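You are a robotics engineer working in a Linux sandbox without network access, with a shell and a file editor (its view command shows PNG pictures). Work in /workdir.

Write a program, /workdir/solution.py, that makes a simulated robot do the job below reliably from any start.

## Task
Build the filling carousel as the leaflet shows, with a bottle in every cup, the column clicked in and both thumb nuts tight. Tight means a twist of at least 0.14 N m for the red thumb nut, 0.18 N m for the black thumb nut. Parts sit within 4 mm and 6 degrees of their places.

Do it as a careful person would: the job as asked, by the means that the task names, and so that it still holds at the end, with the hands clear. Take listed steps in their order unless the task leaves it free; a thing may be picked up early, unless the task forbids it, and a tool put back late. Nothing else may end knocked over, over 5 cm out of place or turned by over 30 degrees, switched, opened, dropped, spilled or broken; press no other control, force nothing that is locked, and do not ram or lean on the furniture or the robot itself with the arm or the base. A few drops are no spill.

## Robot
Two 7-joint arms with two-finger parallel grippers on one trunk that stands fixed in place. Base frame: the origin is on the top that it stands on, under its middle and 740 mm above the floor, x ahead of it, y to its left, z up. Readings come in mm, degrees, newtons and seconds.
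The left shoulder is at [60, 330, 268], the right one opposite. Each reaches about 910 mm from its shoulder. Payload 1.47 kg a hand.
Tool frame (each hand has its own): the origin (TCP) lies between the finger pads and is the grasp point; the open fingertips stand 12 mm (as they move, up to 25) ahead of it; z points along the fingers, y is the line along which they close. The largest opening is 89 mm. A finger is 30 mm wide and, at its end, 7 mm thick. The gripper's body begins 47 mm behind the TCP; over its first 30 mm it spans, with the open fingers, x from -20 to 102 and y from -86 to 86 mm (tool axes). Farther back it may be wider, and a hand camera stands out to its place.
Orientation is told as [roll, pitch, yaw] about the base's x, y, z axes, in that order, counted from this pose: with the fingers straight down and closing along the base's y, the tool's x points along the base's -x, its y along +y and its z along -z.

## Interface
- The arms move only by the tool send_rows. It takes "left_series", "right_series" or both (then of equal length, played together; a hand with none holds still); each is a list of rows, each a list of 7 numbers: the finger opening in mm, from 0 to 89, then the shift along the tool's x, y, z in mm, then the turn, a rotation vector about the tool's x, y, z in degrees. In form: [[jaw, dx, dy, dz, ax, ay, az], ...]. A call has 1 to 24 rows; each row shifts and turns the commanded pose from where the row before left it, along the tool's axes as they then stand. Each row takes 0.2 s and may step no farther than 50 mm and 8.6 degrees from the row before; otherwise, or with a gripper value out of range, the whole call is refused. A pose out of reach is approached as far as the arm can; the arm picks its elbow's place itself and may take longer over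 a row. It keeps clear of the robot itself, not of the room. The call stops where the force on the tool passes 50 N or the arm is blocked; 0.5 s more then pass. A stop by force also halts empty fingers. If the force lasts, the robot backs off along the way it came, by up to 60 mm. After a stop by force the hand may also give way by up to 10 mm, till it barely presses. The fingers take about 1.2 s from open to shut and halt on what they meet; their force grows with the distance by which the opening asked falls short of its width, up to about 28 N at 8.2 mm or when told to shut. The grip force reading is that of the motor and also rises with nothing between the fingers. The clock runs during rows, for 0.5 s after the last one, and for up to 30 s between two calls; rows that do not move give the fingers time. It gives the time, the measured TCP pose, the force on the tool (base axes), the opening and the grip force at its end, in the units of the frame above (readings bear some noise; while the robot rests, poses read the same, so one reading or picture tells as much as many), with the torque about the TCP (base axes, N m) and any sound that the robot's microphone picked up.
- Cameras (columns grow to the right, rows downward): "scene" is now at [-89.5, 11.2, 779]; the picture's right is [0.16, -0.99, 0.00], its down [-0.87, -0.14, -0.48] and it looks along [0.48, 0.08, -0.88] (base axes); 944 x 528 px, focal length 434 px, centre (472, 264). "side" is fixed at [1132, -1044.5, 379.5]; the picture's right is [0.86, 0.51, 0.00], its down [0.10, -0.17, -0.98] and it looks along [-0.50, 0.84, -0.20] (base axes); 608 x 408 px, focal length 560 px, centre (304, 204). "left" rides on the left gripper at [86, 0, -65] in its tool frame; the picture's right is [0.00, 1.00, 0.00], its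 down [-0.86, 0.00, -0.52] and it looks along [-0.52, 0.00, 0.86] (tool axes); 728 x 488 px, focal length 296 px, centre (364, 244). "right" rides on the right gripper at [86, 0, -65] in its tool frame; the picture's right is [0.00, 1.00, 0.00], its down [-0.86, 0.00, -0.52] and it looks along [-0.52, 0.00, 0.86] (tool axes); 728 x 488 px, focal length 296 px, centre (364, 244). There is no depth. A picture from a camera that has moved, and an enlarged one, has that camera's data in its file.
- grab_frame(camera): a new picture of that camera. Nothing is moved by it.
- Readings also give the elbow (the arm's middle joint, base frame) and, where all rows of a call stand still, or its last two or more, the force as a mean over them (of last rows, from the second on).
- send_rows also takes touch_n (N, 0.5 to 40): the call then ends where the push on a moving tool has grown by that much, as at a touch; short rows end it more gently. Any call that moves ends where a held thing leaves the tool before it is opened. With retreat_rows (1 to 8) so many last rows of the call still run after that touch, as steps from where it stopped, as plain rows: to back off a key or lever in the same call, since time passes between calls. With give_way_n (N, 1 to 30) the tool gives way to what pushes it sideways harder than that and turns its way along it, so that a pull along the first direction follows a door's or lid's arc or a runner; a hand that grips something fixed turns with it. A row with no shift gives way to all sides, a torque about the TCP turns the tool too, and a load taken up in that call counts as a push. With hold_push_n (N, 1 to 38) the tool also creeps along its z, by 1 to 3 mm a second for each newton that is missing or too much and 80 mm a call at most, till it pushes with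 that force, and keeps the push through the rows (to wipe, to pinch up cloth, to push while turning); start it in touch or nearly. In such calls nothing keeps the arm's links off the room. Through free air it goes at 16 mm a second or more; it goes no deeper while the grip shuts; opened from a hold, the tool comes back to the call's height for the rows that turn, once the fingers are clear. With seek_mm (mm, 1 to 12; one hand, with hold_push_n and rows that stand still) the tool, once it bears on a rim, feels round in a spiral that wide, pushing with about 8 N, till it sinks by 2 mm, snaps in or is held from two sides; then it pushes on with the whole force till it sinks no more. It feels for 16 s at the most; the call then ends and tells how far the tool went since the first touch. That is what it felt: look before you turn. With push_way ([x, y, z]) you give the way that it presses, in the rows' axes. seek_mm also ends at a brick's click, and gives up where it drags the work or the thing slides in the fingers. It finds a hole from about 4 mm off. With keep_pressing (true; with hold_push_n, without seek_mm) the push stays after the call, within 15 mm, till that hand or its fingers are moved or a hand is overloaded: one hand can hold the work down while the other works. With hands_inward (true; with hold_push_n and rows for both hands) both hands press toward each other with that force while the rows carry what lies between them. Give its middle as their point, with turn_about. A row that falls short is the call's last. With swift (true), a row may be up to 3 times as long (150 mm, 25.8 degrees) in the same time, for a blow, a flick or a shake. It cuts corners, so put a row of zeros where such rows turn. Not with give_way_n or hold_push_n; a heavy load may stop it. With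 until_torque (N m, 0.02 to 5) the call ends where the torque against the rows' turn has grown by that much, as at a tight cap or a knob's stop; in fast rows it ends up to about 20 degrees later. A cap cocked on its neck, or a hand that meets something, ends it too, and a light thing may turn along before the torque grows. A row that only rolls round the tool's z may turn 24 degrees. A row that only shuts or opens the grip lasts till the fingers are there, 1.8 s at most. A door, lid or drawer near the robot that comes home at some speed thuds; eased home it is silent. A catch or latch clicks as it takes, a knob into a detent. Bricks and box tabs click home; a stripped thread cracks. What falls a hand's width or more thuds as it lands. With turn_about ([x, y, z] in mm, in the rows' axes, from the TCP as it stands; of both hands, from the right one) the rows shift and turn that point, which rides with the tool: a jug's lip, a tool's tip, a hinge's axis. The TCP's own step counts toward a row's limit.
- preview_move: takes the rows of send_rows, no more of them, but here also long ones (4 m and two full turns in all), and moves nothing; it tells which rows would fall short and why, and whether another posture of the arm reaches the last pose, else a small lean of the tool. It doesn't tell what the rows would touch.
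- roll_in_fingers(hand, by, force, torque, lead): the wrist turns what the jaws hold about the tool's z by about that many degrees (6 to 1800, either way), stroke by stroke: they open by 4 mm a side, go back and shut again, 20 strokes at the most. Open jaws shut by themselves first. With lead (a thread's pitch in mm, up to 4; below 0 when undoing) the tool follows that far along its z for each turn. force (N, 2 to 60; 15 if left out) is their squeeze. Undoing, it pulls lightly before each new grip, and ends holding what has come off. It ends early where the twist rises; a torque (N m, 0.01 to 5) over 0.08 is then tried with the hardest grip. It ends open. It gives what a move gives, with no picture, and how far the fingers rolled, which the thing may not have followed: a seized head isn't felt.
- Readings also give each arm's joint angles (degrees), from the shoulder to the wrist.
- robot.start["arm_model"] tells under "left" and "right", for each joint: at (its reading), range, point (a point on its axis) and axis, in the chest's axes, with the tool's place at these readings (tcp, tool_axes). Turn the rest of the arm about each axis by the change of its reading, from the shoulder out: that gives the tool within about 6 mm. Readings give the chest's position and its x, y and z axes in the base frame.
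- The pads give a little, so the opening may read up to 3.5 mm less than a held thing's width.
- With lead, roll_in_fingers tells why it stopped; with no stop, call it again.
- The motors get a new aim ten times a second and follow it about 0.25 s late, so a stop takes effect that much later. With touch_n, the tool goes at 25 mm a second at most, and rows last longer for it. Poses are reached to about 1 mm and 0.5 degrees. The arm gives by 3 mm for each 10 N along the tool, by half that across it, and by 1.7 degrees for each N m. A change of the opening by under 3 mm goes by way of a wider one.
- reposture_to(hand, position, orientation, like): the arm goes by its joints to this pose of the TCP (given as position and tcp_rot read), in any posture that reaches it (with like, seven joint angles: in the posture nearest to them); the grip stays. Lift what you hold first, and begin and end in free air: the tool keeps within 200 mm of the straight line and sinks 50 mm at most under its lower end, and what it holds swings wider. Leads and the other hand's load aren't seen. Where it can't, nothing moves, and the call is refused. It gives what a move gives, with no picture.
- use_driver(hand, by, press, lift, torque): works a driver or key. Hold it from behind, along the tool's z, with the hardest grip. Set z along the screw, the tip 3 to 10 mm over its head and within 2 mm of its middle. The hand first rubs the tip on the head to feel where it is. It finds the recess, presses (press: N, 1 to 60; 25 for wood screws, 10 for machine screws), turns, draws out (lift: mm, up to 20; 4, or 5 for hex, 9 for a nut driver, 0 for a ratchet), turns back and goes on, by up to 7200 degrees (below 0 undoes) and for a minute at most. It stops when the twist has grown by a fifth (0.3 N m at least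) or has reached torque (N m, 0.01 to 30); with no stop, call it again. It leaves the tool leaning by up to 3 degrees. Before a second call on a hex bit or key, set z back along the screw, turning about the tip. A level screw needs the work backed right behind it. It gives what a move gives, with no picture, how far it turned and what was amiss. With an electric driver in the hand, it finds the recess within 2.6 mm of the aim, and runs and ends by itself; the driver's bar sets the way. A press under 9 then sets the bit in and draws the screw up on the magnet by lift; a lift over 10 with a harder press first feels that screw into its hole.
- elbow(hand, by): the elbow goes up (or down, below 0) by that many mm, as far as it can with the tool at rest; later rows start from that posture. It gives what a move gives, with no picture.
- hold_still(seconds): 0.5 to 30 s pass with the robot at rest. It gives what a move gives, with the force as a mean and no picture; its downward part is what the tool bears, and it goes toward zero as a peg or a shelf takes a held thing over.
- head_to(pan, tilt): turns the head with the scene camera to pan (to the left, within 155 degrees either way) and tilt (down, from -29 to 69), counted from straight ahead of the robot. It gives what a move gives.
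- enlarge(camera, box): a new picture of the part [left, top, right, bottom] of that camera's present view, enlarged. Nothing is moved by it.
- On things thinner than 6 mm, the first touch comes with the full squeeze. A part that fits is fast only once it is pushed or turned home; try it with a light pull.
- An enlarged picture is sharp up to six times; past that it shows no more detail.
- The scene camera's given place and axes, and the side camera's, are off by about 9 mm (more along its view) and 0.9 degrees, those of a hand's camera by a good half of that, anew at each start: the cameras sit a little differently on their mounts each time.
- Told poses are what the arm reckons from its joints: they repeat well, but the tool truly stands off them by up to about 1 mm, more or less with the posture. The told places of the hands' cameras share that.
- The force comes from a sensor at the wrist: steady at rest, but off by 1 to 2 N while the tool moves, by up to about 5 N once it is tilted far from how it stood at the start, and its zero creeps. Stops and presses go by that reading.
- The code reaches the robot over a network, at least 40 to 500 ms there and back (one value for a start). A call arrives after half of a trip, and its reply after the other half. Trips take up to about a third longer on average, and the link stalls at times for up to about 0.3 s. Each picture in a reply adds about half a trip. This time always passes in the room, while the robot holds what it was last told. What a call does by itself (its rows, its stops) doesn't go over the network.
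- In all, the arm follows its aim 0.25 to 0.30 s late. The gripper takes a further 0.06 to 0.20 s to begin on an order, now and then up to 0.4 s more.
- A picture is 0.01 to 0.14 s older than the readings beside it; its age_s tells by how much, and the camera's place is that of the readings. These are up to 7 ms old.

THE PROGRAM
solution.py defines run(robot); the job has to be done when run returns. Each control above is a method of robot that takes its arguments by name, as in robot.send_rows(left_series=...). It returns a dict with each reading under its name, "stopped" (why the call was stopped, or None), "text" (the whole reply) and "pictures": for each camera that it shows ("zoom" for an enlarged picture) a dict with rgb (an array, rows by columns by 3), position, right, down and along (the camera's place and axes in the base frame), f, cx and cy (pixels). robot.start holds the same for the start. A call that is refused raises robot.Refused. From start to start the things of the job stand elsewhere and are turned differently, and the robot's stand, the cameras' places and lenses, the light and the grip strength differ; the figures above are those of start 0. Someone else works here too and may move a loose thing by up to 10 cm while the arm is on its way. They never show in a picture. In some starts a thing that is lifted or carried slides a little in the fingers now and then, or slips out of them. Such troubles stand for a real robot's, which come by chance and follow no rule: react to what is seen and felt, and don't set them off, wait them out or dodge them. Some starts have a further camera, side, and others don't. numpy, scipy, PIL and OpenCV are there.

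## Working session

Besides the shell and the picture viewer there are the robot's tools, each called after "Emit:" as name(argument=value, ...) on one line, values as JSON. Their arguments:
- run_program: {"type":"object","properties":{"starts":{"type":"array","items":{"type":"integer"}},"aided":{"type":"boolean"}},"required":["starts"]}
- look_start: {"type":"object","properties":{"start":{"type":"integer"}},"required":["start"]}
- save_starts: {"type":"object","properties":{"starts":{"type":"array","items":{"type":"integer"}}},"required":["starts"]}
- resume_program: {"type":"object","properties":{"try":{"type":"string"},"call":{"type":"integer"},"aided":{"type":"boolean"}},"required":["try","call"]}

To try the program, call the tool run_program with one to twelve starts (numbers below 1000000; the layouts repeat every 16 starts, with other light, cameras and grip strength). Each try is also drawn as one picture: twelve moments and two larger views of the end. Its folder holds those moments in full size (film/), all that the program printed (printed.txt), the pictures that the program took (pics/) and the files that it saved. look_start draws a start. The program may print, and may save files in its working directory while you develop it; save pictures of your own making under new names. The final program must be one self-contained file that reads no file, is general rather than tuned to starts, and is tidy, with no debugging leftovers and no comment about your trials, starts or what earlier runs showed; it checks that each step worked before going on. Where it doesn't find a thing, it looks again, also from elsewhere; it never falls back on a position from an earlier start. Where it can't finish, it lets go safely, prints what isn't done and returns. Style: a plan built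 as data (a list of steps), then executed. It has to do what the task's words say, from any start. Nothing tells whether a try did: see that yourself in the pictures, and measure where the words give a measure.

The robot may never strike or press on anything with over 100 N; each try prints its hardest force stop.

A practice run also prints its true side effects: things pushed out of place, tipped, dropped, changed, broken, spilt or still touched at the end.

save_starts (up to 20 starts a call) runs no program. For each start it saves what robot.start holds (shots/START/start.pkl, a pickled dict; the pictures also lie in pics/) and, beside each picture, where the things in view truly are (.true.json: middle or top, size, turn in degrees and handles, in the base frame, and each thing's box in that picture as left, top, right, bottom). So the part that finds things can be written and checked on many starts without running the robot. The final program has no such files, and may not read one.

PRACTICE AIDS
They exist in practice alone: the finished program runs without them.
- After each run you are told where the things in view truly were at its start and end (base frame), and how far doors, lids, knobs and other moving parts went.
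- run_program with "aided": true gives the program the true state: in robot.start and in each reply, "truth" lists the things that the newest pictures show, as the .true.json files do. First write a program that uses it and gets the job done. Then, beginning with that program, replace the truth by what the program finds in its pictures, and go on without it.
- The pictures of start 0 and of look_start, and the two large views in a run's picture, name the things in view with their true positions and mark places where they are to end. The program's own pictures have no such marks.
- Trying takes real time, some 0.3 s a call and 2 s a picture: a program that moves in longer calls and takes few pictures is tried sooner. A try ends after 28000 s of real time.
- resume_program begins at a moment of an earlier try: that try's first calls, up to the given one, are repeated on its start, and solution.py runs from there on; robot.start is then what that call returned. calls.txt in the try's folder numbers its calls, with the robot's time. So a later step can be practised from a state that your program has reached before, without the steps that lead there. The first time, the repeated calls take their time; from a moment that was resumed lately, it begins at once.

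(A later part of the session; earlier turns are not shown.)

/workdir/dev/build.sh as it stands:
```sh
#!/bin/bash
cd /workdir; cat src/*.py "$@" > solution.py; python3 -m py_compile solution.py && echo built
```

```bash
cd /workdir && cat src/i_work.py src/j_plan.py
```

```text
# ---------------------------------------------------------------- taking a part

def close_look(hand, thing, T=None):
    shape = thing.kind.shape
    return hand.look(hand.box_round(apply(thing.pose if T is None else T, shape.middle), shape.radius + 8))


def track(scene, thing, views):
    """Refits a loose part to views that were just taken."""
    kind, hidden = thing.kind, scene.hider(thing)
    starts = [thing.pose, *(shift(*offset) @ thing.pose for offset in 3 * RIM[::3] if len(views) == 1)]
    poses = [settle(scene, views, kind, T, hidden, spread=(4, 4, 2, 3, 3, 4), reaches=(6, 3, 1.5, 0.8)) for T in starts]
    T = max(poses, key=lambda T: likeness(views, kind, T, hidden)[0] - 0.005 * kind.shape.stray(thing.pose, T))
    score, seen = likeness(views[-1:], kind, T, hidden)
    if score < LIKELY and seen > 0.3:
        raise Lost(f"the {kind.name} is not where it was", thing)
    thing.pose = T


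def widest_opening(hand, thing, width, poses):
    """An opening with as much play round the part as its neighbours allow."""
    def room(play):
        way = np.array(chain(poses[0], poses[1:], 4, 8))
        rows = placed_all(inverse(thing.pose) @ way, hand_balls(round(width + 2 * play)))
        own = thing.kind.shape.distance(rows[:, :3]) - rows[:, 3]
        return min(hand.scene.room(placed_all(way, padded_hand(width + 2 * play)), [thing]).min(), own.min())

    enough = min(room(PLAY) - 0.3, 2.5)
    return width + 2 * next((play for play in (10, 7, 5) if room(play) >= enough and not by_a_post(poses[-1])), PLAY)


def pick(hand, thing, grasp):
    def poses():
        return fetch_poses(thing, thing.pose @ grasp.tool)

    name, width, planned = thing.kind.name, grasp.grip.width, thing.pose
    opening = widest_opening(hand, thing, width, poses()[1:3])
    hand.tried.append(poses()[2])
    hand.open(opening)
    hand.travel(poses()[0], poses()[1:], grasp.posture)
    views = [close_look(hand, thing)]
    track(hand.scene, thing, views)
    if thing.kind.shape.stray(planned, thing.pose) > 7:
        raise Trouble(f"the {name} lies otherwise than it seemed")
    hand.check_reach(*poses()[1:])
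    hand.go(poses()[1])
    views.append(close_look(hand, thing))
    track(hand.scene, thing, views)
    near, T, up = poses()[1:]
    hand.go(near)
    hand.move(T, touch_n=7)
    arrived = gap(hand.at, T) < 2.5
    if arrived:
        hand.open(0)
    if not arrived or not -3.6 - grasp.grip.give < hand.width - width < 2.5:
        hand.barred.append(T)
        hand.open(opening)
        hand.move(backed(hand.aim, gap(near, hand.aim) + 20))
        raise Lost(f"the fingers did not {'get' if arrived else 'reach'} the {name}", thing)
    hand.load, hand.hold, hand.grip = thing, inverse(grasp.tool), grasp.grip
    if hand.move(between(T, up, 8 / gap(T, up)), touch_n=12)["stopped"]:
        hand.move(T)
        let_go(hand, thing)
        raise Trouble(f"the {name} is held fast")
    hand.go(up, step=20)


# ---------------------------------------------------------------- setting a part

TIP_ROOM = 4.0  # between the fingertips and what a nut is screwed onto


@dataclass(eq=False)
class Step:
    """seat: the part's pose on the thing onto which it goes. rise: how far above the seat it is still free.
    drop: how far above the seat it is let go. twist: the least torque for a nut. part: set once the step is done."""
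    action: Callable
    kind: Kind
    onto: Kind
    seat: np.ndarray
    rise: float
    drop: float = 0.0
    twist: float = 0.0
    part: Thing = None

    def suits(self, grip, tools):
        """Which tool poses in the part's frame will do: a nut has to be held along its axis."""
        along = (tools[..., 2, 2] < -0.999) & (np.linalg.norm(tools[..., :2, 3], axis=-1) < 2)
        return (along | (not self.twist)) & (not grip.give)


def blended(old, new, shape, noise, share):
    """A new measurement, drawn toward the old one where the two differ by no more than noise."""
    return new if shape.stray(old, new) > noise else between(old, new, share)


def check_hold(hand):
    """Measures how the part sits in the fingers; gives how far it has slid."""
    thing, kind, hidden = hand.load, hand.load.kind, hand.scene.hider(hand.load)
    views, pads = [close_look(hand, thing, hand.at @ hand.hold)], hand.at @ shift(z=15)
    spin = 3 if kind.symmetry and not hand.grip.sides else 0.2

    def fitted(leeway, dx=0, dz=0, pitch=0):
        start = nudge(pads, (dx, 0, dz, 0, pitch, 0)) @ inverse(pads) @ thing.pose
        T = fit(views, kind.shape, start, (leeway, 0.2, leeway, 0.3, 1.5 * leeway, spin), hidden, (5, 2.5, 1.2, 0.6), pads)
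        return likeness(views, kind, T, hidden)[0], T

    score, T = fitted(0.25)
    still = kind.shape.stray(thing.pose, T) < 1.5
    if score < SURE or not still:
        others = [fitted(2.5, *slide) for slide in itertools.product((-6, 0, 6), (-5, 0, 5, 10), (-10, 0, 10))]
        score, T = max([(score + 0.06 * still, T), *others], key=lambda pair: pair[0])
    if score < 0.8 * LIKELY:
        raise Trouble(f"the {kind.name} does not sit in the fingers as it should")
    slid = kind.shape.stray(thing.pose, T)
    thing.pose, hand.hold = T, inverse(hand.at) @ T
    return slid


def check_base(hand, onto):
    """Measures the base, with all that is built on it, and the part that is to take the next one."""
    scene, base = hand.scene, hand.scene.one(BASE)
    views, hidden = [hand.look()], scene.hider(base)
    T = fit(views, BASE.shape, base.pose, (3, 3, 0, 0, 0, 1), hidden, (5, 2.5, 1.2))
    score, seen = agreement(views, BASE.shape, T, hidden)
    if score < LIKELY and seen > 0.3:
        raise Lost("the base is not where it was", base)
    if views[0].frame[2, 2] < -0.6 and score > LIKELY:
        hand.base = blended(base.pose, T, BASE.shape, 5, 0.35)
        scene.move_base(hand.base)
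    if onto is not base:
        views, shape, hidden = [close_look(hand, onto)], onto.kind.shape, scene.hider(onto)
        T = fit(views, shape, onto.pose, (1, 1, 0, 0, 0, 2), hidden, (3, 1.5, 0.7))
        if agreement(views, shape, T, hidden)[0] > LIKELY:
            onto.pose = blended(onto.pose, T, shape, 3, 0.6)


def seek(hand, push):
    """Feels round for the hole while pressing straight down."""
    down = -Z @ hand.at[:3, :3]
    reply = hand.send([hand.aim] * 6, hold_push_n=push, seek_mm=4, push_way=down.tolist())
    hand.aim = hand.at
    hand.feel_load()
    return reply


def sink(hand, T):
    """Lowers the part by touch to just past the tool pose T; gives how far above T it came to rest."""
    hand.move(raised(hand.aim, T[2, 3] - 3.5 - hand.aim[2, 3]), touch_n=6)
    return hand.at[2, 3] - T[2, 3]


def insert(hand, step, T):
    """Lowers the part onto its seat, feeling for the way in wherever it bears on a rim."""
    home = min(0.45 * step.rise, 5)
    for _ in range(4):
        before = hand.at[2, 3]
        if sink(hand, T) < home:
            return
        seek(hand, 10)
        if hand.at[2, 3] > before - 1.5:
            break
    raise Trouble(f"the {step.kind.name} does not go down onto its seat")


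def lock(hand, step, T):
    """Dips the pin into the nearest notch, draws the turntable by it over the hole, and inserts it."""
    scene, turntable, shape = hand.scene, hand.scene.one(TURNTABLE), TURNTABLE.shape
    views, hidden, stud = [hand.look()], scene.hider(turntable), scene.one(BASE).pose @ STUD
    poses = [fit(views, shape, turntable.pose @ turn(Z, yaw), (0.5, 0.5, 0, 0, 0, 8), hidden, (8, 5, 2.5, 1)) for yaw in range(-30, 30, 10)]
    turntable.pose = max(poses, key=lambda T: agreement(views, shape, T, hidden)[0])
    askew = wrap(heading(inverse(stud) @ turntable.pose), 60)
    if abs(askew) > 1:
        arc = [stud @ turn(Z, yaw) @ inverse(stud) @ T for yaw in np.linspace(askew, 0, int(abs(askew) / 6) + 2)]
        hand.go(raised(arc[0], step.rise + 4), step=20)
        insert(hand, step, raised(arc[0], 15.5))
        hand.go(*(raised(U, 13) for U in arc[1:]), step=3, swing=2)
    insert(hand, step, T)
    turntable.pose = stud @ shift(z=turntable.pose[2, 3])


def press(hand, push):
    hand.move(raised(hand.aim, -push / 2), touch_n=push)


def click(hand, step, T):
    """Pushes the column down till it is heard to snap in, or else holds against a light pull."""
    hand.heard = ""
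    insert(hand, step, T)
    for push in (12, 24, 36):
        if "snap" in hand.heard:
            return
        press(hand, push)
    holds = hand.move(raised(hand.aim, 10), step=0.5, touch_n=4)["stopped"]
    press(hand, 24)
    if not holds:
        raise Trouble("the column does not click in")


def roll(hand, turns, **options):
    """Rolls a nut on, or off for turns below 0; gives why that stopped early, if it did."""
    reply = hand.call("roll_in_fingers", by=360 * turns, lead=PITCH if turns > 0 else -PITCH, **options)
    hand.jaw = hand.width
    return reply["stopped"]


def screw(hand, step, T):
    """Runs the nut down its thread and pulls it tight; takes it off again where that fails."""
    if sink(hand, T) > step.rise + 1.5:
        seek(hand, 8)
    if hand.at[2, 3] - T[2, 3] > step.rise + 1.5:
        raise Trouble(f"the {step.kind.name} does not find its thread")
    thing, hand.load = hand.load, None
    thing.pose = T @ hand.hold
    roll(hand, 2, torque=1.2 * step.twist)
    lift = thing.pose[2, 3] + TIP_ROOM + fingertip(hand.grip.width) - T[2, 3]
    hand.go(raised(hand.aim, lift))
    T, hand.hold = raised(T, lift), shift(z=lift) @ hand.hold
    for _ in range(6):
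        stopped, above = roll(hand, 5, torque=1.2 * step.twist), hand.at[2, 3] - T[2, 3]
        if stopped and above > 3:
            break
        if above < -1.5:
            hand.go(raised(hand.aim, -above))
        if stopped and tighten(hand, step.twist):
            return
    for _ in range(4):
        roll(hand, -5, force=28)
        if hand.width < hand.grip.width + 2:
            hand.load, hand.jaw = thing, 0.0
            break
    raise Trouble(f"the {step.kind.name} does not come tight")


def tighten(hand, twist):
    """Turns the nut on with the hardest grip; gives whether the wrist felt well more than the twist.

    It ends with a push, which keeps what the nut sits on clicked in.
    """
    if not hand.joints.trace(hand.q, chain(hand.aim, [hand.aim @ turn(Z, 50)], 20, 8)):
        hand.go(hand.aim @ turn(Z, -60))
    rest, most, opening = hand.moment[2], 0.0, hand.jaw
    hand.open(0)
    for _ in range(16):
        hand.move(hand.aim @ turn(Z, 2.5))
        most = max(most, hand.moment[2] - rest)
        if most > max(1.3 * twist, twist + 0.07):
            break
    press(hand, 12)
    hand.open(opening)
    hand.aim = hand.at
    return most > 1.15 * twist


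def let_go(hand, thing):
    hand.load = None
    hand.open(max(hand.jaw, hand.grip.width + 2 * PLAY))
    hand.aim = hand.at
    hand.go(backed(hand.aim, stand_off(thing, hand.at) + 20), step=20)


def seat_poses(scene, step):
    seat = raised(scene.one(step.onto).pose @ step.seat, step.drop)
    return [seat @ T for T in step.kind.turns()]


def place(hand, step):
    """Takes the held part to its seat, does the step's action, lets go and looks whether it sits."""
    scene, thing, onto = hand.scene, hand.load, hand.scene.one(step.onto)
    scene.move_base(hand.base)
    end = choose_end(hand, seat_poses(scene, step), step.rise) if step.suits(hand.grip, inverse(hand.hold)) else None
    if end is None:
        put_down(hand)
        raise Trouble(f"the {step.kind.name} could not be set as it was held")
    seat = inverse(onto.pose) @ end
    above, *then = set_poses(end @ inverse(hand.hold), step.rise)
    hand.tried.append(then[0])
    hand.travel(above, then)
    if check_hold(hand) > 4 or not step.suits(hand.grip, inverse(hand.hold)):
        raise Trouble(f"the {thing.kind.name} has slid in the fingers")
    check_base(hand, onto)
    T = onto.pose @ seat @ inverse(hand.hold)
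    hand.check_reach(*set_poses(T, step.rise))
    hand.go(raised(T, step.rise + 25))
    hand.go(raised(T, step.rise + 4), step=20)
    step.action(hand, step, T)
    thing.pose = onto.pose @ step.seat
    let_go(hand, thing)
    if not sits(scene, thing, [close_look(hand, thing)]):
        check_seat(hand, thing)
    thing.built, step.part = True, thing


def sits(scene, thing, views):
    """Whether the views bear out that the part is where it belongs."""
    kind, hidden = thing.kind, scene.hider(thing)
    T = fit(views, kind.shape, thing.pose, (0.5, 0.5, 0.25, 0.7, 0.7, 2), hidden, (4, 2, 1, 0.6))
    return likeness(views, kind, T, hidden)[0] > LIKELY and near_enough(kind, thing.pose, T, 2.5, 1.5, 3)


def near_enough(kind, A, B, aside, above, tilt):
    off = apply(B - A, kind.shape.middle)
    return np.linalg.norm(off[:2]) < aside and abs(off[2]) < above and angle(A[:3, 2], B[:3, 2]) < tilt


def check_seat(hand, thing):
    """Looks at a doubtful part from all sides."""
    kind, hidden = thing.kind, hand.scene.hider(thing)
    views = views_round(hand, thing.middle, kind.shape.radius + 25, max(200, 370 - thing.middle[2]))
    if not views or sits(hand.scene, thing, views):
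        return
    poses = [fit(views, kind.shape, raised(thing.pose, up), (3, 3, 4, 6, 6, 6), hidden, (8, 5, 2.5, 1.2, 0.6)) for up in (0, 6, 12, 18)]
    T = max(poses, key=lambda T: likeness(views, kind, T, hidden)[0])
    score, seen = likeness(views, kind, T, hidden)
    if score < 0.8 * LIKELY and seen > 0.8:
        raise Lost(f"the {kind.name} is not on its seat", thing)
    if score > LIKELY and not near_enough(kind, thing.pose, T, 6, 3.5, 5):
        thing.pose = T
        raise Trouble(f"the {kind.name} sits askew")


def put_down(hand, rests=None):
    """Sets what the hand holds on a free spot, in the first of the rests that the hold allows."""
    thing = hand.load
    ends = (choose_end(hand, rest_ends(hand, thing, rest), 10) for rest in rests or thing.kind.landings())
    end = next((end for end in ends if end is not None), None)
    if end is None:
        raise Trouble(f"there is no spot for the {thing.kind.name}")
    above, *then = set_poses(end @ inverse(hand.hold), 10)
    hand.travel(above, then)
    with suppress(Trouble):
        check_hold(hand)
    T = end @ inverse(hand.hold)
    hand.go(raised(T, 22))
    hand.move(raised(T, -6), touch_n=3)
    thing.pose = hand.at @ hand.hold
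    let_go(hand, thing)
    track(hand.scene, thing, [close_look(hand, thing)])


# ---------------------------------------------------------------- one step

def next_part(scene, hands, kind):
    """The loose part of this kind that has the most room round it; it is searched for where none is known."""
    for _ in range(2):
        if not scene.loose(kind):
            look_everywhere(scene, hands)
    if not scene.loose(kind):
        raise Trouble(f"the {kind.name} was not found")
    return max(scene.loose(kind), key=lambda thing: thing.middle[0])


def in_turn(hands, thing):
    """Each hand, the nearer first, with the other one out of the way."""
    for hand in sorted(hands, key=lambda hand: -hand.sign * thing.middle[1]):
        hand.other.park()
        yield hand


def take(scene, hands, step, thing):
    """Picks the part up in a grasp that can set it; gives the hand, or None where there is no such grasp."""
    for hand in in_turn(hands, thing):
        grasp = choose_grasp(hand, thing, seat_poses(scene, step), step.rise, step.suits)
        if grasp:
            pick(hand, thing, grasp)
            return hand
    return None


def move_aside(hands, thing):
    """Takes the part to an open spot and sets it there as upright as one grasp allows."""
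    for rest in thing.kind.landings():
        for hand in in_turn(hands, thing):
            grasp = choose_grasp(hand, thing, rest_ends(hand, thing, rest), 10, step=7.5)
            if grasp:
                pick(hand, thing, grasp)
                return put_down(hand, [rest])
    raise Lost(f"neither hand can take the {thing.kind.name}", thing)


def back_off(hand):
    """Takes the hand up out of whatever it was doing."""
    if not hand.load and hand.jaw < hand.width + 3:
        hand.open(hand.width + 8)
    hand.aim = hand.at
    if hand.load:
        hand.move(raised(hand.at, max(min(175 - (hand.at @ hand.hold)[2, 3], 120), 0) if near_base(hand) else 0), step=15)
    else:
        hand.move(backed(hand.at, 40), step=20)


def near_base(hand):
    return np.linalg.norm((hand.at[:3, 3] - hand.scene.one(BASE).middle)[:2]) < 130


def recover(scene, hands, trouble):
    """Brings the hands into the open, and finds what was lost."""
    for hand in hands:
        if not hand.parked():
            back_off(hand)
    if isinstance(trouble, Lost) and trouble.thing.kind is BASE:
        find_base_again(scene, max(hands, key=lambda hand: hand.load is not None))
    elif isinstance(trouble, Lost) and trouble.thing in scene.things:
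        scene.things.remove(trouble.thing)
        look_round(scene, hands, trouble.thing.middle)


def carry_out(scene, hands, step):
    """Does one step, trying again in other ways where something goes wrong."""
    troubles, said, with_this_hold = [], [], 0
    for hand in hands:
        hand.tried, hand.barred = [], []
    for _ in range(16):
        try:
            while troubles:
                recover(scene, hands, troubles.pop())
            hand = next((hand for hand in hands if hand.load), None)
            if hand and with_this_hold >= 3:
                put_down(hand)
                continue
            if not hand:
                thing, with_this_hold = next_part(scene, hands, step.kind), 0
                hand = take(scene, hands, step, thing)
                if not hand:
                    move_aside(hands, thing)
                    continue
            with_this_hold += 1
            return place(hand, step)
        except Trouble as trouble:
            print(f"{step.kind.name}: {trouble}")
            troubles.append(trouble)
            said.append(str(trouble))
            if said.count(said[-1]) > 5:
                break
    raise Trouble(f"the {step.kind.name} could not be built in")


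def inspect(scene, hands, plan):
    """Looks over the whole carousel and reopens the steps whose parts have left their seats."""
    hand, base = max(hands, key=lambda hand: not hand.parked()), scene.one(BASE)
    views = views_round(hand, apply(base.pose, (10, 0, 90)), 135, 350)
    scene.move_base(fit(views, BASE.shape, base.pose, (3, 3, 0, 0, 0, 1), scene.hider(base), (5, 2.5, 1.2)) if views else base.pose)
    for step in plan:
        thing = step.part
        shows = agreement(views, step.kind.shape, thing.pose, scene.hider(thing))[1] > 1
        if shows and not sits(scene, thing, views):
            try:
                check_seat(hand, thing)
            except Trouble as trouble:
                print(f"{step.kind.name}: {trouble}")
                thing.built, step.part = False, None
                recover(scene, hands, trouble)


def leave(hands):
    """Sets down what is still held and takes the hands away."""
    for hand in sorted(hands, key=Hand.parked):
        with suppress(Trouble):
            if hand.load:
                back_off(hand)
                put_down(hand)
        with suppress(Trouble):
            if hand.load:
                hand.move(raised(hand.at, -hand.at[2, 3]), touch_n=3)
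                let_go(hand, hand.load)
        with suppress(Trouble):
            hand.park()


# ---------------------------------------------------------------- the plan

def make_plan():
    return [
        Step(insert, RING, BASE, STUD @ shift(z=PLATE_TOP), rise=43, drop=2),
        Step(insert, TURNTABLE, BASE, STUD @ shift(z=19), rise=41),
        Step(screw, RED_NUT, BASE, STUD @ shift(z=50), rise=9, twist=0.14),
        Step(lock, PIN, BASE, PIN_HOLE @ shift(z=3.5), rise=40),
        *[Step(insert, BOTTLE, TURNTABLE, cup, rise=19) for cup in CUPS],
        Step(click, COLUMN, BASE, SOCKET @ shift(z=15), rise=30),
        Step(insert, TUBE, COLUMN, shift(z=34.6), rise=112),
        Step(insert, ARM, COLUMN, shift(z=104.7), rise=42),
        Step(screw, BLACK_NUT, COLUMN, shift(z=134.7), rise=9, twist=0.18),
        Step(insert, FUNNEL, ARM, ARM_HOLE @ shift(z=-14), rise=28),
        Step(insert, STRAINER, FUNNEL, shift(z=52), rise=7),
        Step(insert, LID, STRAINER, shift(z=12), rise=7),
    ]


def run(robot):
    scene = Scene()
    left, right = hands = Hand(robot, "left", scene), Hand(robot, "right", scene)
    left.other, right.other = right, left
    plan = make_plan()
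    try:
        survey(scene, hands)
        for _ in range(3):
            open_steps = [step for step in plan if not step.part]
            for step in open_steps:
                carry_out(scene, hands, step)
            if open_steps:
                inspect(scene, hands, plan)
    except Trouble as trouble:
        print(f"Giving up: {trouble}")
    leave(hands)
    undone = [step.kind.name for step in plan if not step.part]
    print("Not done: " + ", ".join(undone) if undone else "The carousel is built.")
```

```bash
cd /workdir && cat dev/t_log.py dev/t_drop.py dev/show.sh dev/ed.py; ls runs | tail
```

```text
# ======== dev logging (not part of the solution)
import pickle as _pk, time as _tm, builtins as _bi, os as _os
_LOG = open('log.txt', 'w', buffering=1); _N = [0, 0.0]
np.set_printoptions(precision=1, suppress=True, linewidth=200)
def print(*a): _bi.print(f'[{_N[0]} {_N[1]:.0f}s]', *a, file=_LOG)
class _Robot:
    def __init__(s, r): s.r = r; s.start = r.start; s.Refused = r.Refused; s.truth = r.start.get('truth')
    def __getattr__(s, name):
        f = getattr(s.r, name)
        def g(**k):
            try: rep = f(**k)
            except s.Refused as e:
                print('REFUSED', name, e); raise
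            _N[0] += 1; _N[1] = rep.get('time_s', _N[1])
            if rep.get('truth'): s.truth = rep['truth']
            h = k.get('hand') or ('left' if 'left_series' in k else 'right')
            opt = ' '.join(f'{a[:5]}={b if not isinstance(b,float) else round(b,2)}' for a, b in k.items() if a in ('touch_n', 'hold_push_n', 'torque', 'until_torque'))
            words = [l for l in rep.get('text', '').split('\n') if l and not any(l.startswith(w) for w in ('left_', 'right_', 'time_s', 'chest', 'head pan', 'truth', 'left joints', 'right joints'))]
            words = ' / '.join(words).replace('the force on the tool changed by as much as was asked', 'TOUCH').replace("; the commanded pose now lies on the row's line, as far along as the tool got", '').replace('; the commanded pose is now the measured one', '').replace('stopped in row', 'row').replace(' tool went since the first touch', '')
            if 'short' in words: print('  SHORT', name, words[:300])
            elif name in ('send_rows', 'roll_in_fingers', 'reposture_to', 'hold_still') and (opt or rep['stopped'] or 'heard' in words):
                print('  ' if 'heard' in words or rep['stopped'] and 'TOUCH' not in words else '    ', name[:4], h[0], opt, '|', words[:300], '| F', np.array(rep[h + '_force']), 'w', rep[h + '_width'], 'at', np.array(rep[h + '_position']))
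            return rep
        return g
def _wrap(name, before=None, after=None):
    f = globals()[name]
    def g(*a, **k):
        st = before(*a, **k) if before else None; t0 = _tm.process_time()
        r = f(*a, **k)
        if after: after(st, r, _tm.process_time() - t0, *a, **k)
        return r
    globals()[name] = g
_S = {}
_look = Hand.look
def _look2(self, box=None):
    v = _look(self, box); v.n = _N[0]; _S['view'] = v; _S['hands'] = (self, self.other) if self.sign > 0 else (self.other, self)
    _os.makedirs('views', exist_ok=True)
    cv2.imwrite(f'views/{_N[0]}.png', v.rgb[..., ::-1], [cv2.IMWRITE_PNG_COMPRESSION, 1])
    _pk.dump(dict(side=self.side, told=v.told, f=v.f, centre=v.centre, blockers=v.blockers, mount=self.camera.mount, white=self.camera.white, at=self.at, width=self.width, q=self.q,
                  things=_things(self.scene), load=self.scene.things.index(self.load) if self.load else None, truth=self.robot.truth), open(f'views/{_N[0]}.pkl', 'wb'))
    return v
Hand.look = _look2
def _things(scene): return [(TRAYS.index(t.kind) if t.kind in TRAYS else t.kind.name, t.pose, t.built) for t in scene.things]
def _err(thing):
    tr = _S['hands'][0].robot.truth
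    if not tr: return ''
    tr = tr['things'] if isinstance(tr, dict) else tr
    key = thing.kind.name.replace('funnel arm', 'l arm').replace('funnel', 'r funnel')
    c = [np.array(t['centre']) - thing.middle for t in tr if key in t['name']]
    return 'err ' + str(min(c, key=np.linalg.norm)) if c else ''
def _d(A, B, kind):
    return np.r_[apply(B, kind.shape.middle) - apply(A, kind.shape.middle), rotation_vector(B[:3, :3] @ A[:3, :3].T)]
_wrap('survey', None, lambda st, r, t, scene, hands: print('survey', f'{t:.0f}cpu', [k.name for k in PARTS if len(scene.all(k)) < k.count], [h.camera.mount for h in hands]))
_wrap('choose_grasp', None, lambda st, g, t, hand, thing, *a, **k: print('==', thing.kind.name, thing.middle.round(), f't{angle(thing.pose[:3,2],Z):.0f}', hand.side, g and f'cost {g.cost:.1f} w{g.grip.width} slant {angle((thing.pose@g.tool)[:3,2],-Z):.0f} tip {apply(g.tool,fingertip(g.grip.width)*Z)}', f'{t:.0f}cpu'))
_wrap('track', lambda scene, thing, views: thing.pose, lambda st, r, t, scene, thing, views: print('     track', _d(st, thing.pose, thing.kind), '%.2f %.2f' % likeness(views[-1:], thing.kind, thing.pose, scene.hider(thing))))
_wrap('check_hold', lambda hand, *a: hand.hold, lambda st, r, t, hand, *a: print('     hold' if r < 1.5 else ' SLID', hand.load.kind.name, _d(st, hand.hold, hand.load.kind), 'w', hand.width, _err(hand.load), 'g', -hand.at[2, :3], '%.2f %.2f' % likeness([_S['view']], hand.load.kind, hand.load.pose, hand.scene.hider(hand.load))))
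_wrap('check_base', lambda hand, onto: (hand.scene.one(BASE).pose, onto.pose), lambda st, r, t, hand, onto: print('     base', _d(st[0], hand.scene.one(BASE).pose, BASE)[[0, 1, 5]], 'onto', _d(st[1], onto.pose, onto.kind)))
_wrap('sink', None, lambda st, r, t, hand, T: print('     sink', round(r, 1)))
_wrap('seek', lambda hand, push: hand.at, lambda st, r, t, hand, push: None)
_wrap('tighten', None, lambda st, r, t, hand, twist: print('   tighten', r, _S.pop('mz', None)))
_mv = Hand.move
def _mv2(self, *a, **k):
    r = _mv(self, *a, **k)
    if self.jaw == 0 and not self.load: _S.setdefault('mz', []).append(float(self.moment[2]))
    return r
Hand.move = _mv2
def _seat(st, r, t, scene, thing, views):
    hid = scene.hider(thing); T = fit(views, thing.kind.shape, thing.pose, (0.5, 0.5, 0.25, 0.7, 0.7, 2), hid, (4, 2, 1, 0.6))
    print('     sits' if r else ' DOUBT', thing.kind.name, _d(thing.pose, T, thing.kind), '%.2f %.2f' % likeness(views, thing.kind, T, hid), _err(thing))
_wrap('sits', None, _seat)
_wrap('find_base_again', lambda scene, hand: scene.one(BASE).pose, lambda st, r, t, scene, hand: print('base again', _d(st, scene.one(BASE).pose, BASE)))
_wrap('take_stock', lambda scene, *a: {t: t.pose for t in scene.things}, lambda st, r, t, scene, *a: print('stock', f'{t:.0f}cpu', 'gone', [x.kind.name for x in st if x not in scene.things], 'new', [(x.kind.name, x.middle.round().tolist(), round(angle(x.pose[:3, 2], Z))) for x in scene.things if x not in st], 'missing', [k.name for k in PARTS if len(scene.all(k)) < k.count]))
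_wrap('put_down', lambda hand, *a: hand.load, lambda st, r, t, *a: print('put down', st.middle.round(), round(angle(st.pose[:3, 2], Z))))
_run = run
def run(robot):
    t0 = _tm.time()
    try: _run(_Robot(robot))
    except Exception:
        import traceback; print(traceback.format_exc()); _bi.print('CRASH', traceback.format_exc()[-300:])
    import resource
    print('END', _N)
    _bi.print('calls', _N[0], 'sim', round(_N[1]), 'cpu', round(_tm.process_time()), 'real', round(_tm.time() - t0), 'MB', resource.getrusage(0).ru_maxrss // 1000)

# ======== dev: let every part fall once on its way, to practise the recovery
_place = place; _dropped = set(); _rng = np.random.default_rng(DROP_SEED)
def place(hand, step):
    key = round(hand.robot.start['left_position'][0])
    if (DROP_IN is None or key in DROP_IN) and id(step) not in _dropped and (DROP_KINDS is None or step.kind.name in DROP_KINDS):
        _dropped.add(id(step)); thing = hand.load
        goal = (hand.scene.one(step.onto).pose @ step.seat)[:3, 3]; share = _rng.uniform(0.15, 0.8)
        d = (goal - thing.middle) * share; d[2] = max(goal[2] + step.rise + 35, 110) - (hand.at @ hand.hold)[2, 3]
        hand.travel(shift(*d) @ hand.at @ turn(Z, _rng.uniform(-20, 20)))
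        thing.pose = hand.at @ hand.hold; hand.load = None
        print('DROP', thing.kind.name, thing.middle.round())
        hand.open(hand.width + 8); hand.send([hand.aim] * 4)
        raise Lost('dropped on purpose', thing)
    return _place(hand, step)
_co = carry_out
def carry_out(scene, hands, step):
    try: _co(scene, hands, step)
    except Trouble as t:
        if step.kind not in (BOTTLE, RING, PIN, RED_NUT, TUBE, BLACK_NUT, LID): raise
        print('SKIPPED', t); step.part = scene.one(BASE)
#!/bin/bash
# terse view of logs: lines without deep indentation
for d in "$@"; do echo "--- $d"; grep -Ev '^\[[0-9]+ [0-9]+s\]     ' runs/$d/log.txt | grep -Ev '== .* cost [0-4]\.[0-9] ' | cut -c1-${W:-230} | uniq -f2; done
def sub(f,a,b,n=1):
    s=open(f).read(); assert s.count(a)>=1,(f,a); assert n==0 or s.count(a)==n,(f,a,s.count(a)); open(f,'w').write(s.replace(a,b))
def cut(f,a,b,new):
    s=open(f).read(); i=s.index(a); j=s.index(b,i) if b else len(s); open(f,'w').write(s[:i]+new+s[j:])
A,B,C,D,E,F,G,H,I,J=('/workdir/src/'+n+'.py' for n in 'a_geometry b_arm c_kit d_vision e_scene f_hand g_find h_grasp i_work j_plan'.split()); L='/workdir/dev/t_log.py'
020_start7
021_start7
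022_start10
022_start4
023_start16
023_start31
024_start16
025_start0
026_start16
026_start31
```

```bash
cd /workdir && cp -r src /tmp/src_027 && dev/build.sh dev/t_log.py
```

```text
built
```

Emit:
run_program(starts=[47,17])

```text
start 47: the program ran to its end; ended at 1146 s after 566 calls; force stops 0; side effects: none; picture: runs/027_start47/film.png
truly, at the start (base frame, mm): carousel base middle [388.0, 53.0, 30.0], turned 89.0 degrees; thrust ring middle [370.0, -327.0, 16.0], turned 90.0 degrees; turntable middle [533.0, -290.0, 27.0], turned 30.0 degrees; index pin middle [506.0, -29.0, 22.0], turned -180.0 degrees; ruled bottle middle [500.0, 226.0, 44.0], turned 11.0 degrees; ruled bottle middle [426.0, 504.0, 40.0], turned -8.0 degrees; ruled bottle middle [501.0, 339.0, 44.0], turned -22.0 degrees; ruled bottle middle [398.0, 336.0, 44.0], turned 122.0 degrees; ruled bottle middle [210.0, 510.0, 40.0], turned -54.0 degrees; ruled bottle middle [419.0, 228.0, 44.0], turned -60.0 degrees; spacer tube middle [111.0, -217.0, 35.0], turned -82.0 degrees; funnel arm middle [553.0, -12.0, 15.0], turned 82.0 degrees; collar funnel middle [536.0, 142.0, 29.0], turned 109.0 degrees; strainer middle [616.0, 260.0, 9.0], turned -178.0 degrees; dust lid middle [437.0, 405.0, 17.0], turned 90.0 degrees; square column middle [300.0, -247.0, 22.0], turned -73.0 degrees
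truly, at the end (base frame, mm): carousel base middle [388.0, 53.0, 30.0], turned 89.0 degrees; thrust ring middle [388.0, 21.0, 17.0], turned 83.0 degrees; turntable middle [387.0, 21.0, 34.0], turned 29.0 degrees; index pin middle [460.0, 19.0, 26.0], turned 89.0 degrees; ruled bottle middle [343.0, 48.0, 63.0], turned -9.0 degrees; ruled bottle middle [341.0, -4.0, 63.0], turned -3.0 degrees; ruled bottle middle [389.0, 73.0, 63.0], turned -15.0 degrees; ruled bottle middle [432.0, -7.0, 63.0], turned 107.0 degrees; ruled bottle middle [433.0, 46.0, 63.0], turned -5.0 degrees; ruled bottle middle [386.0, -31.0, 63.0], turned -69.0 degrees; spacer tube middle [111.0, -217.0, 35.0], turned -82.0 degrees; funnel arm middle [553.0, -12.0, 15.0], turned 82.0 degrees; collar funnel middle [536.0, 142.0, 29.0], turned 109.0 degrees; strainer middle [616.0, 260.0, 9.0], turned -178.0 degrees; dust lid middle [437.0, 405.0, 17.0], turned 91.0 degrees; square column middle [390.0, 136.0, 87.0], turned -1.0 degrees
calls 566 sim 1104 cpu 569 real 1538 MB 672

start 17: the program ran to its end; ended at 1560 s after 339 calls; force stops 0; side effects: pressed on wally- with the arm or base; picture: runs/027_start17/film.png
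truly, at the start (base frame, mm): carousel base middle [386.0, -39.0, 30.0], turned 94.0 degrees; thrust ring middle [389.0, -453.0, 16.0], turned 93.0 degrees; turntable middle [530.0, -422.0, 27.0], turned -75.0 degrees; index pin middle [562.0, -119.0, 22.0], turned -40.0 degrees; ruled bottle middle [390.0, 169.0, 44.0], turned -79.0 degrees; ruled bottle middle [294.0, 252.0, 44.0], turned 4.0 degrees; ruled bottle middle [488.0, 422.0, 40.0], turned 10.0 degrees; ruled bottle middle [606.0, 190.0, 40.0], turned 98.0 degrees; ruled bottle middle [328.0, 125.0, 44.0], turned 16.0 degrees; ruled bottle middle [135.0, 228.0, 40.0], turned -13.0 degrees; spacer tube middle [572.0, -60.0, 35.0], turned -96.0 degrees; funnel arm middle [540.0, 206.0, 27.0], turned 90.0 degrees; collar funnel middle [548.0, 294.0, 33.0], turned -82.0 degrees; strainer middle [374.0, 370.0, 9.0], turned -67.0 degrees; dust lid middle [469.0, 280.0, 17.0], turned -20.0 degrees; square column middle [314.0, -377.0, 22.0], turned -7.0 degrees
truly, at the end (base frame, mm): carousel base middle [386.0, -39.0, 30.0], turned 94.0 degrees; thrust ring middle [388.0, -71.0, 17.0], turned 93.0 degrees; turntable middle [388.0, -71.0, 34.0], turned -147.0 degrees; index pin middle [562.0, -119.0, 22.0], turned -40.0 degrees; ruled bottle middle [390.0, 169.0, 44.0], turned -79.0 degrees; ruled bottle middle [294.0, 252.0, 44.0], turned 4.0 degrees; ruled bottle middle [488.0, 422.0, 40.0], turned 10.0 degrees; ruled bottle middle [606.0, 190.0, 40.0], turned 98.0 degrees; ruled bottle middle [328.0, 125.0, 44.0], turned 16.0 degrees; ruled bottle middle [135.0, 228.0, 40.0], turned -13.0 degrees; spacer tube middle [572.0, -60.0, 35.0], turned -96.0 degrees; funnel arm middle [540.0, 206.0,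 27.0], turned 90.0 degrees; collar funnel middle [548.0, 294.0, 33.0], turned -82.0 degrees; strainer middle [374.0, 370.0, 9.0], turned -67.0 degrees; dust lid middle [469.0, 280.0, 17.0], turned -20.0 degrees; square column middle [314.0, -377.0, 22.0], turned -59.0 degrees
calls 339 sim 1425 cpu 1299 real 2276 MB 706
```

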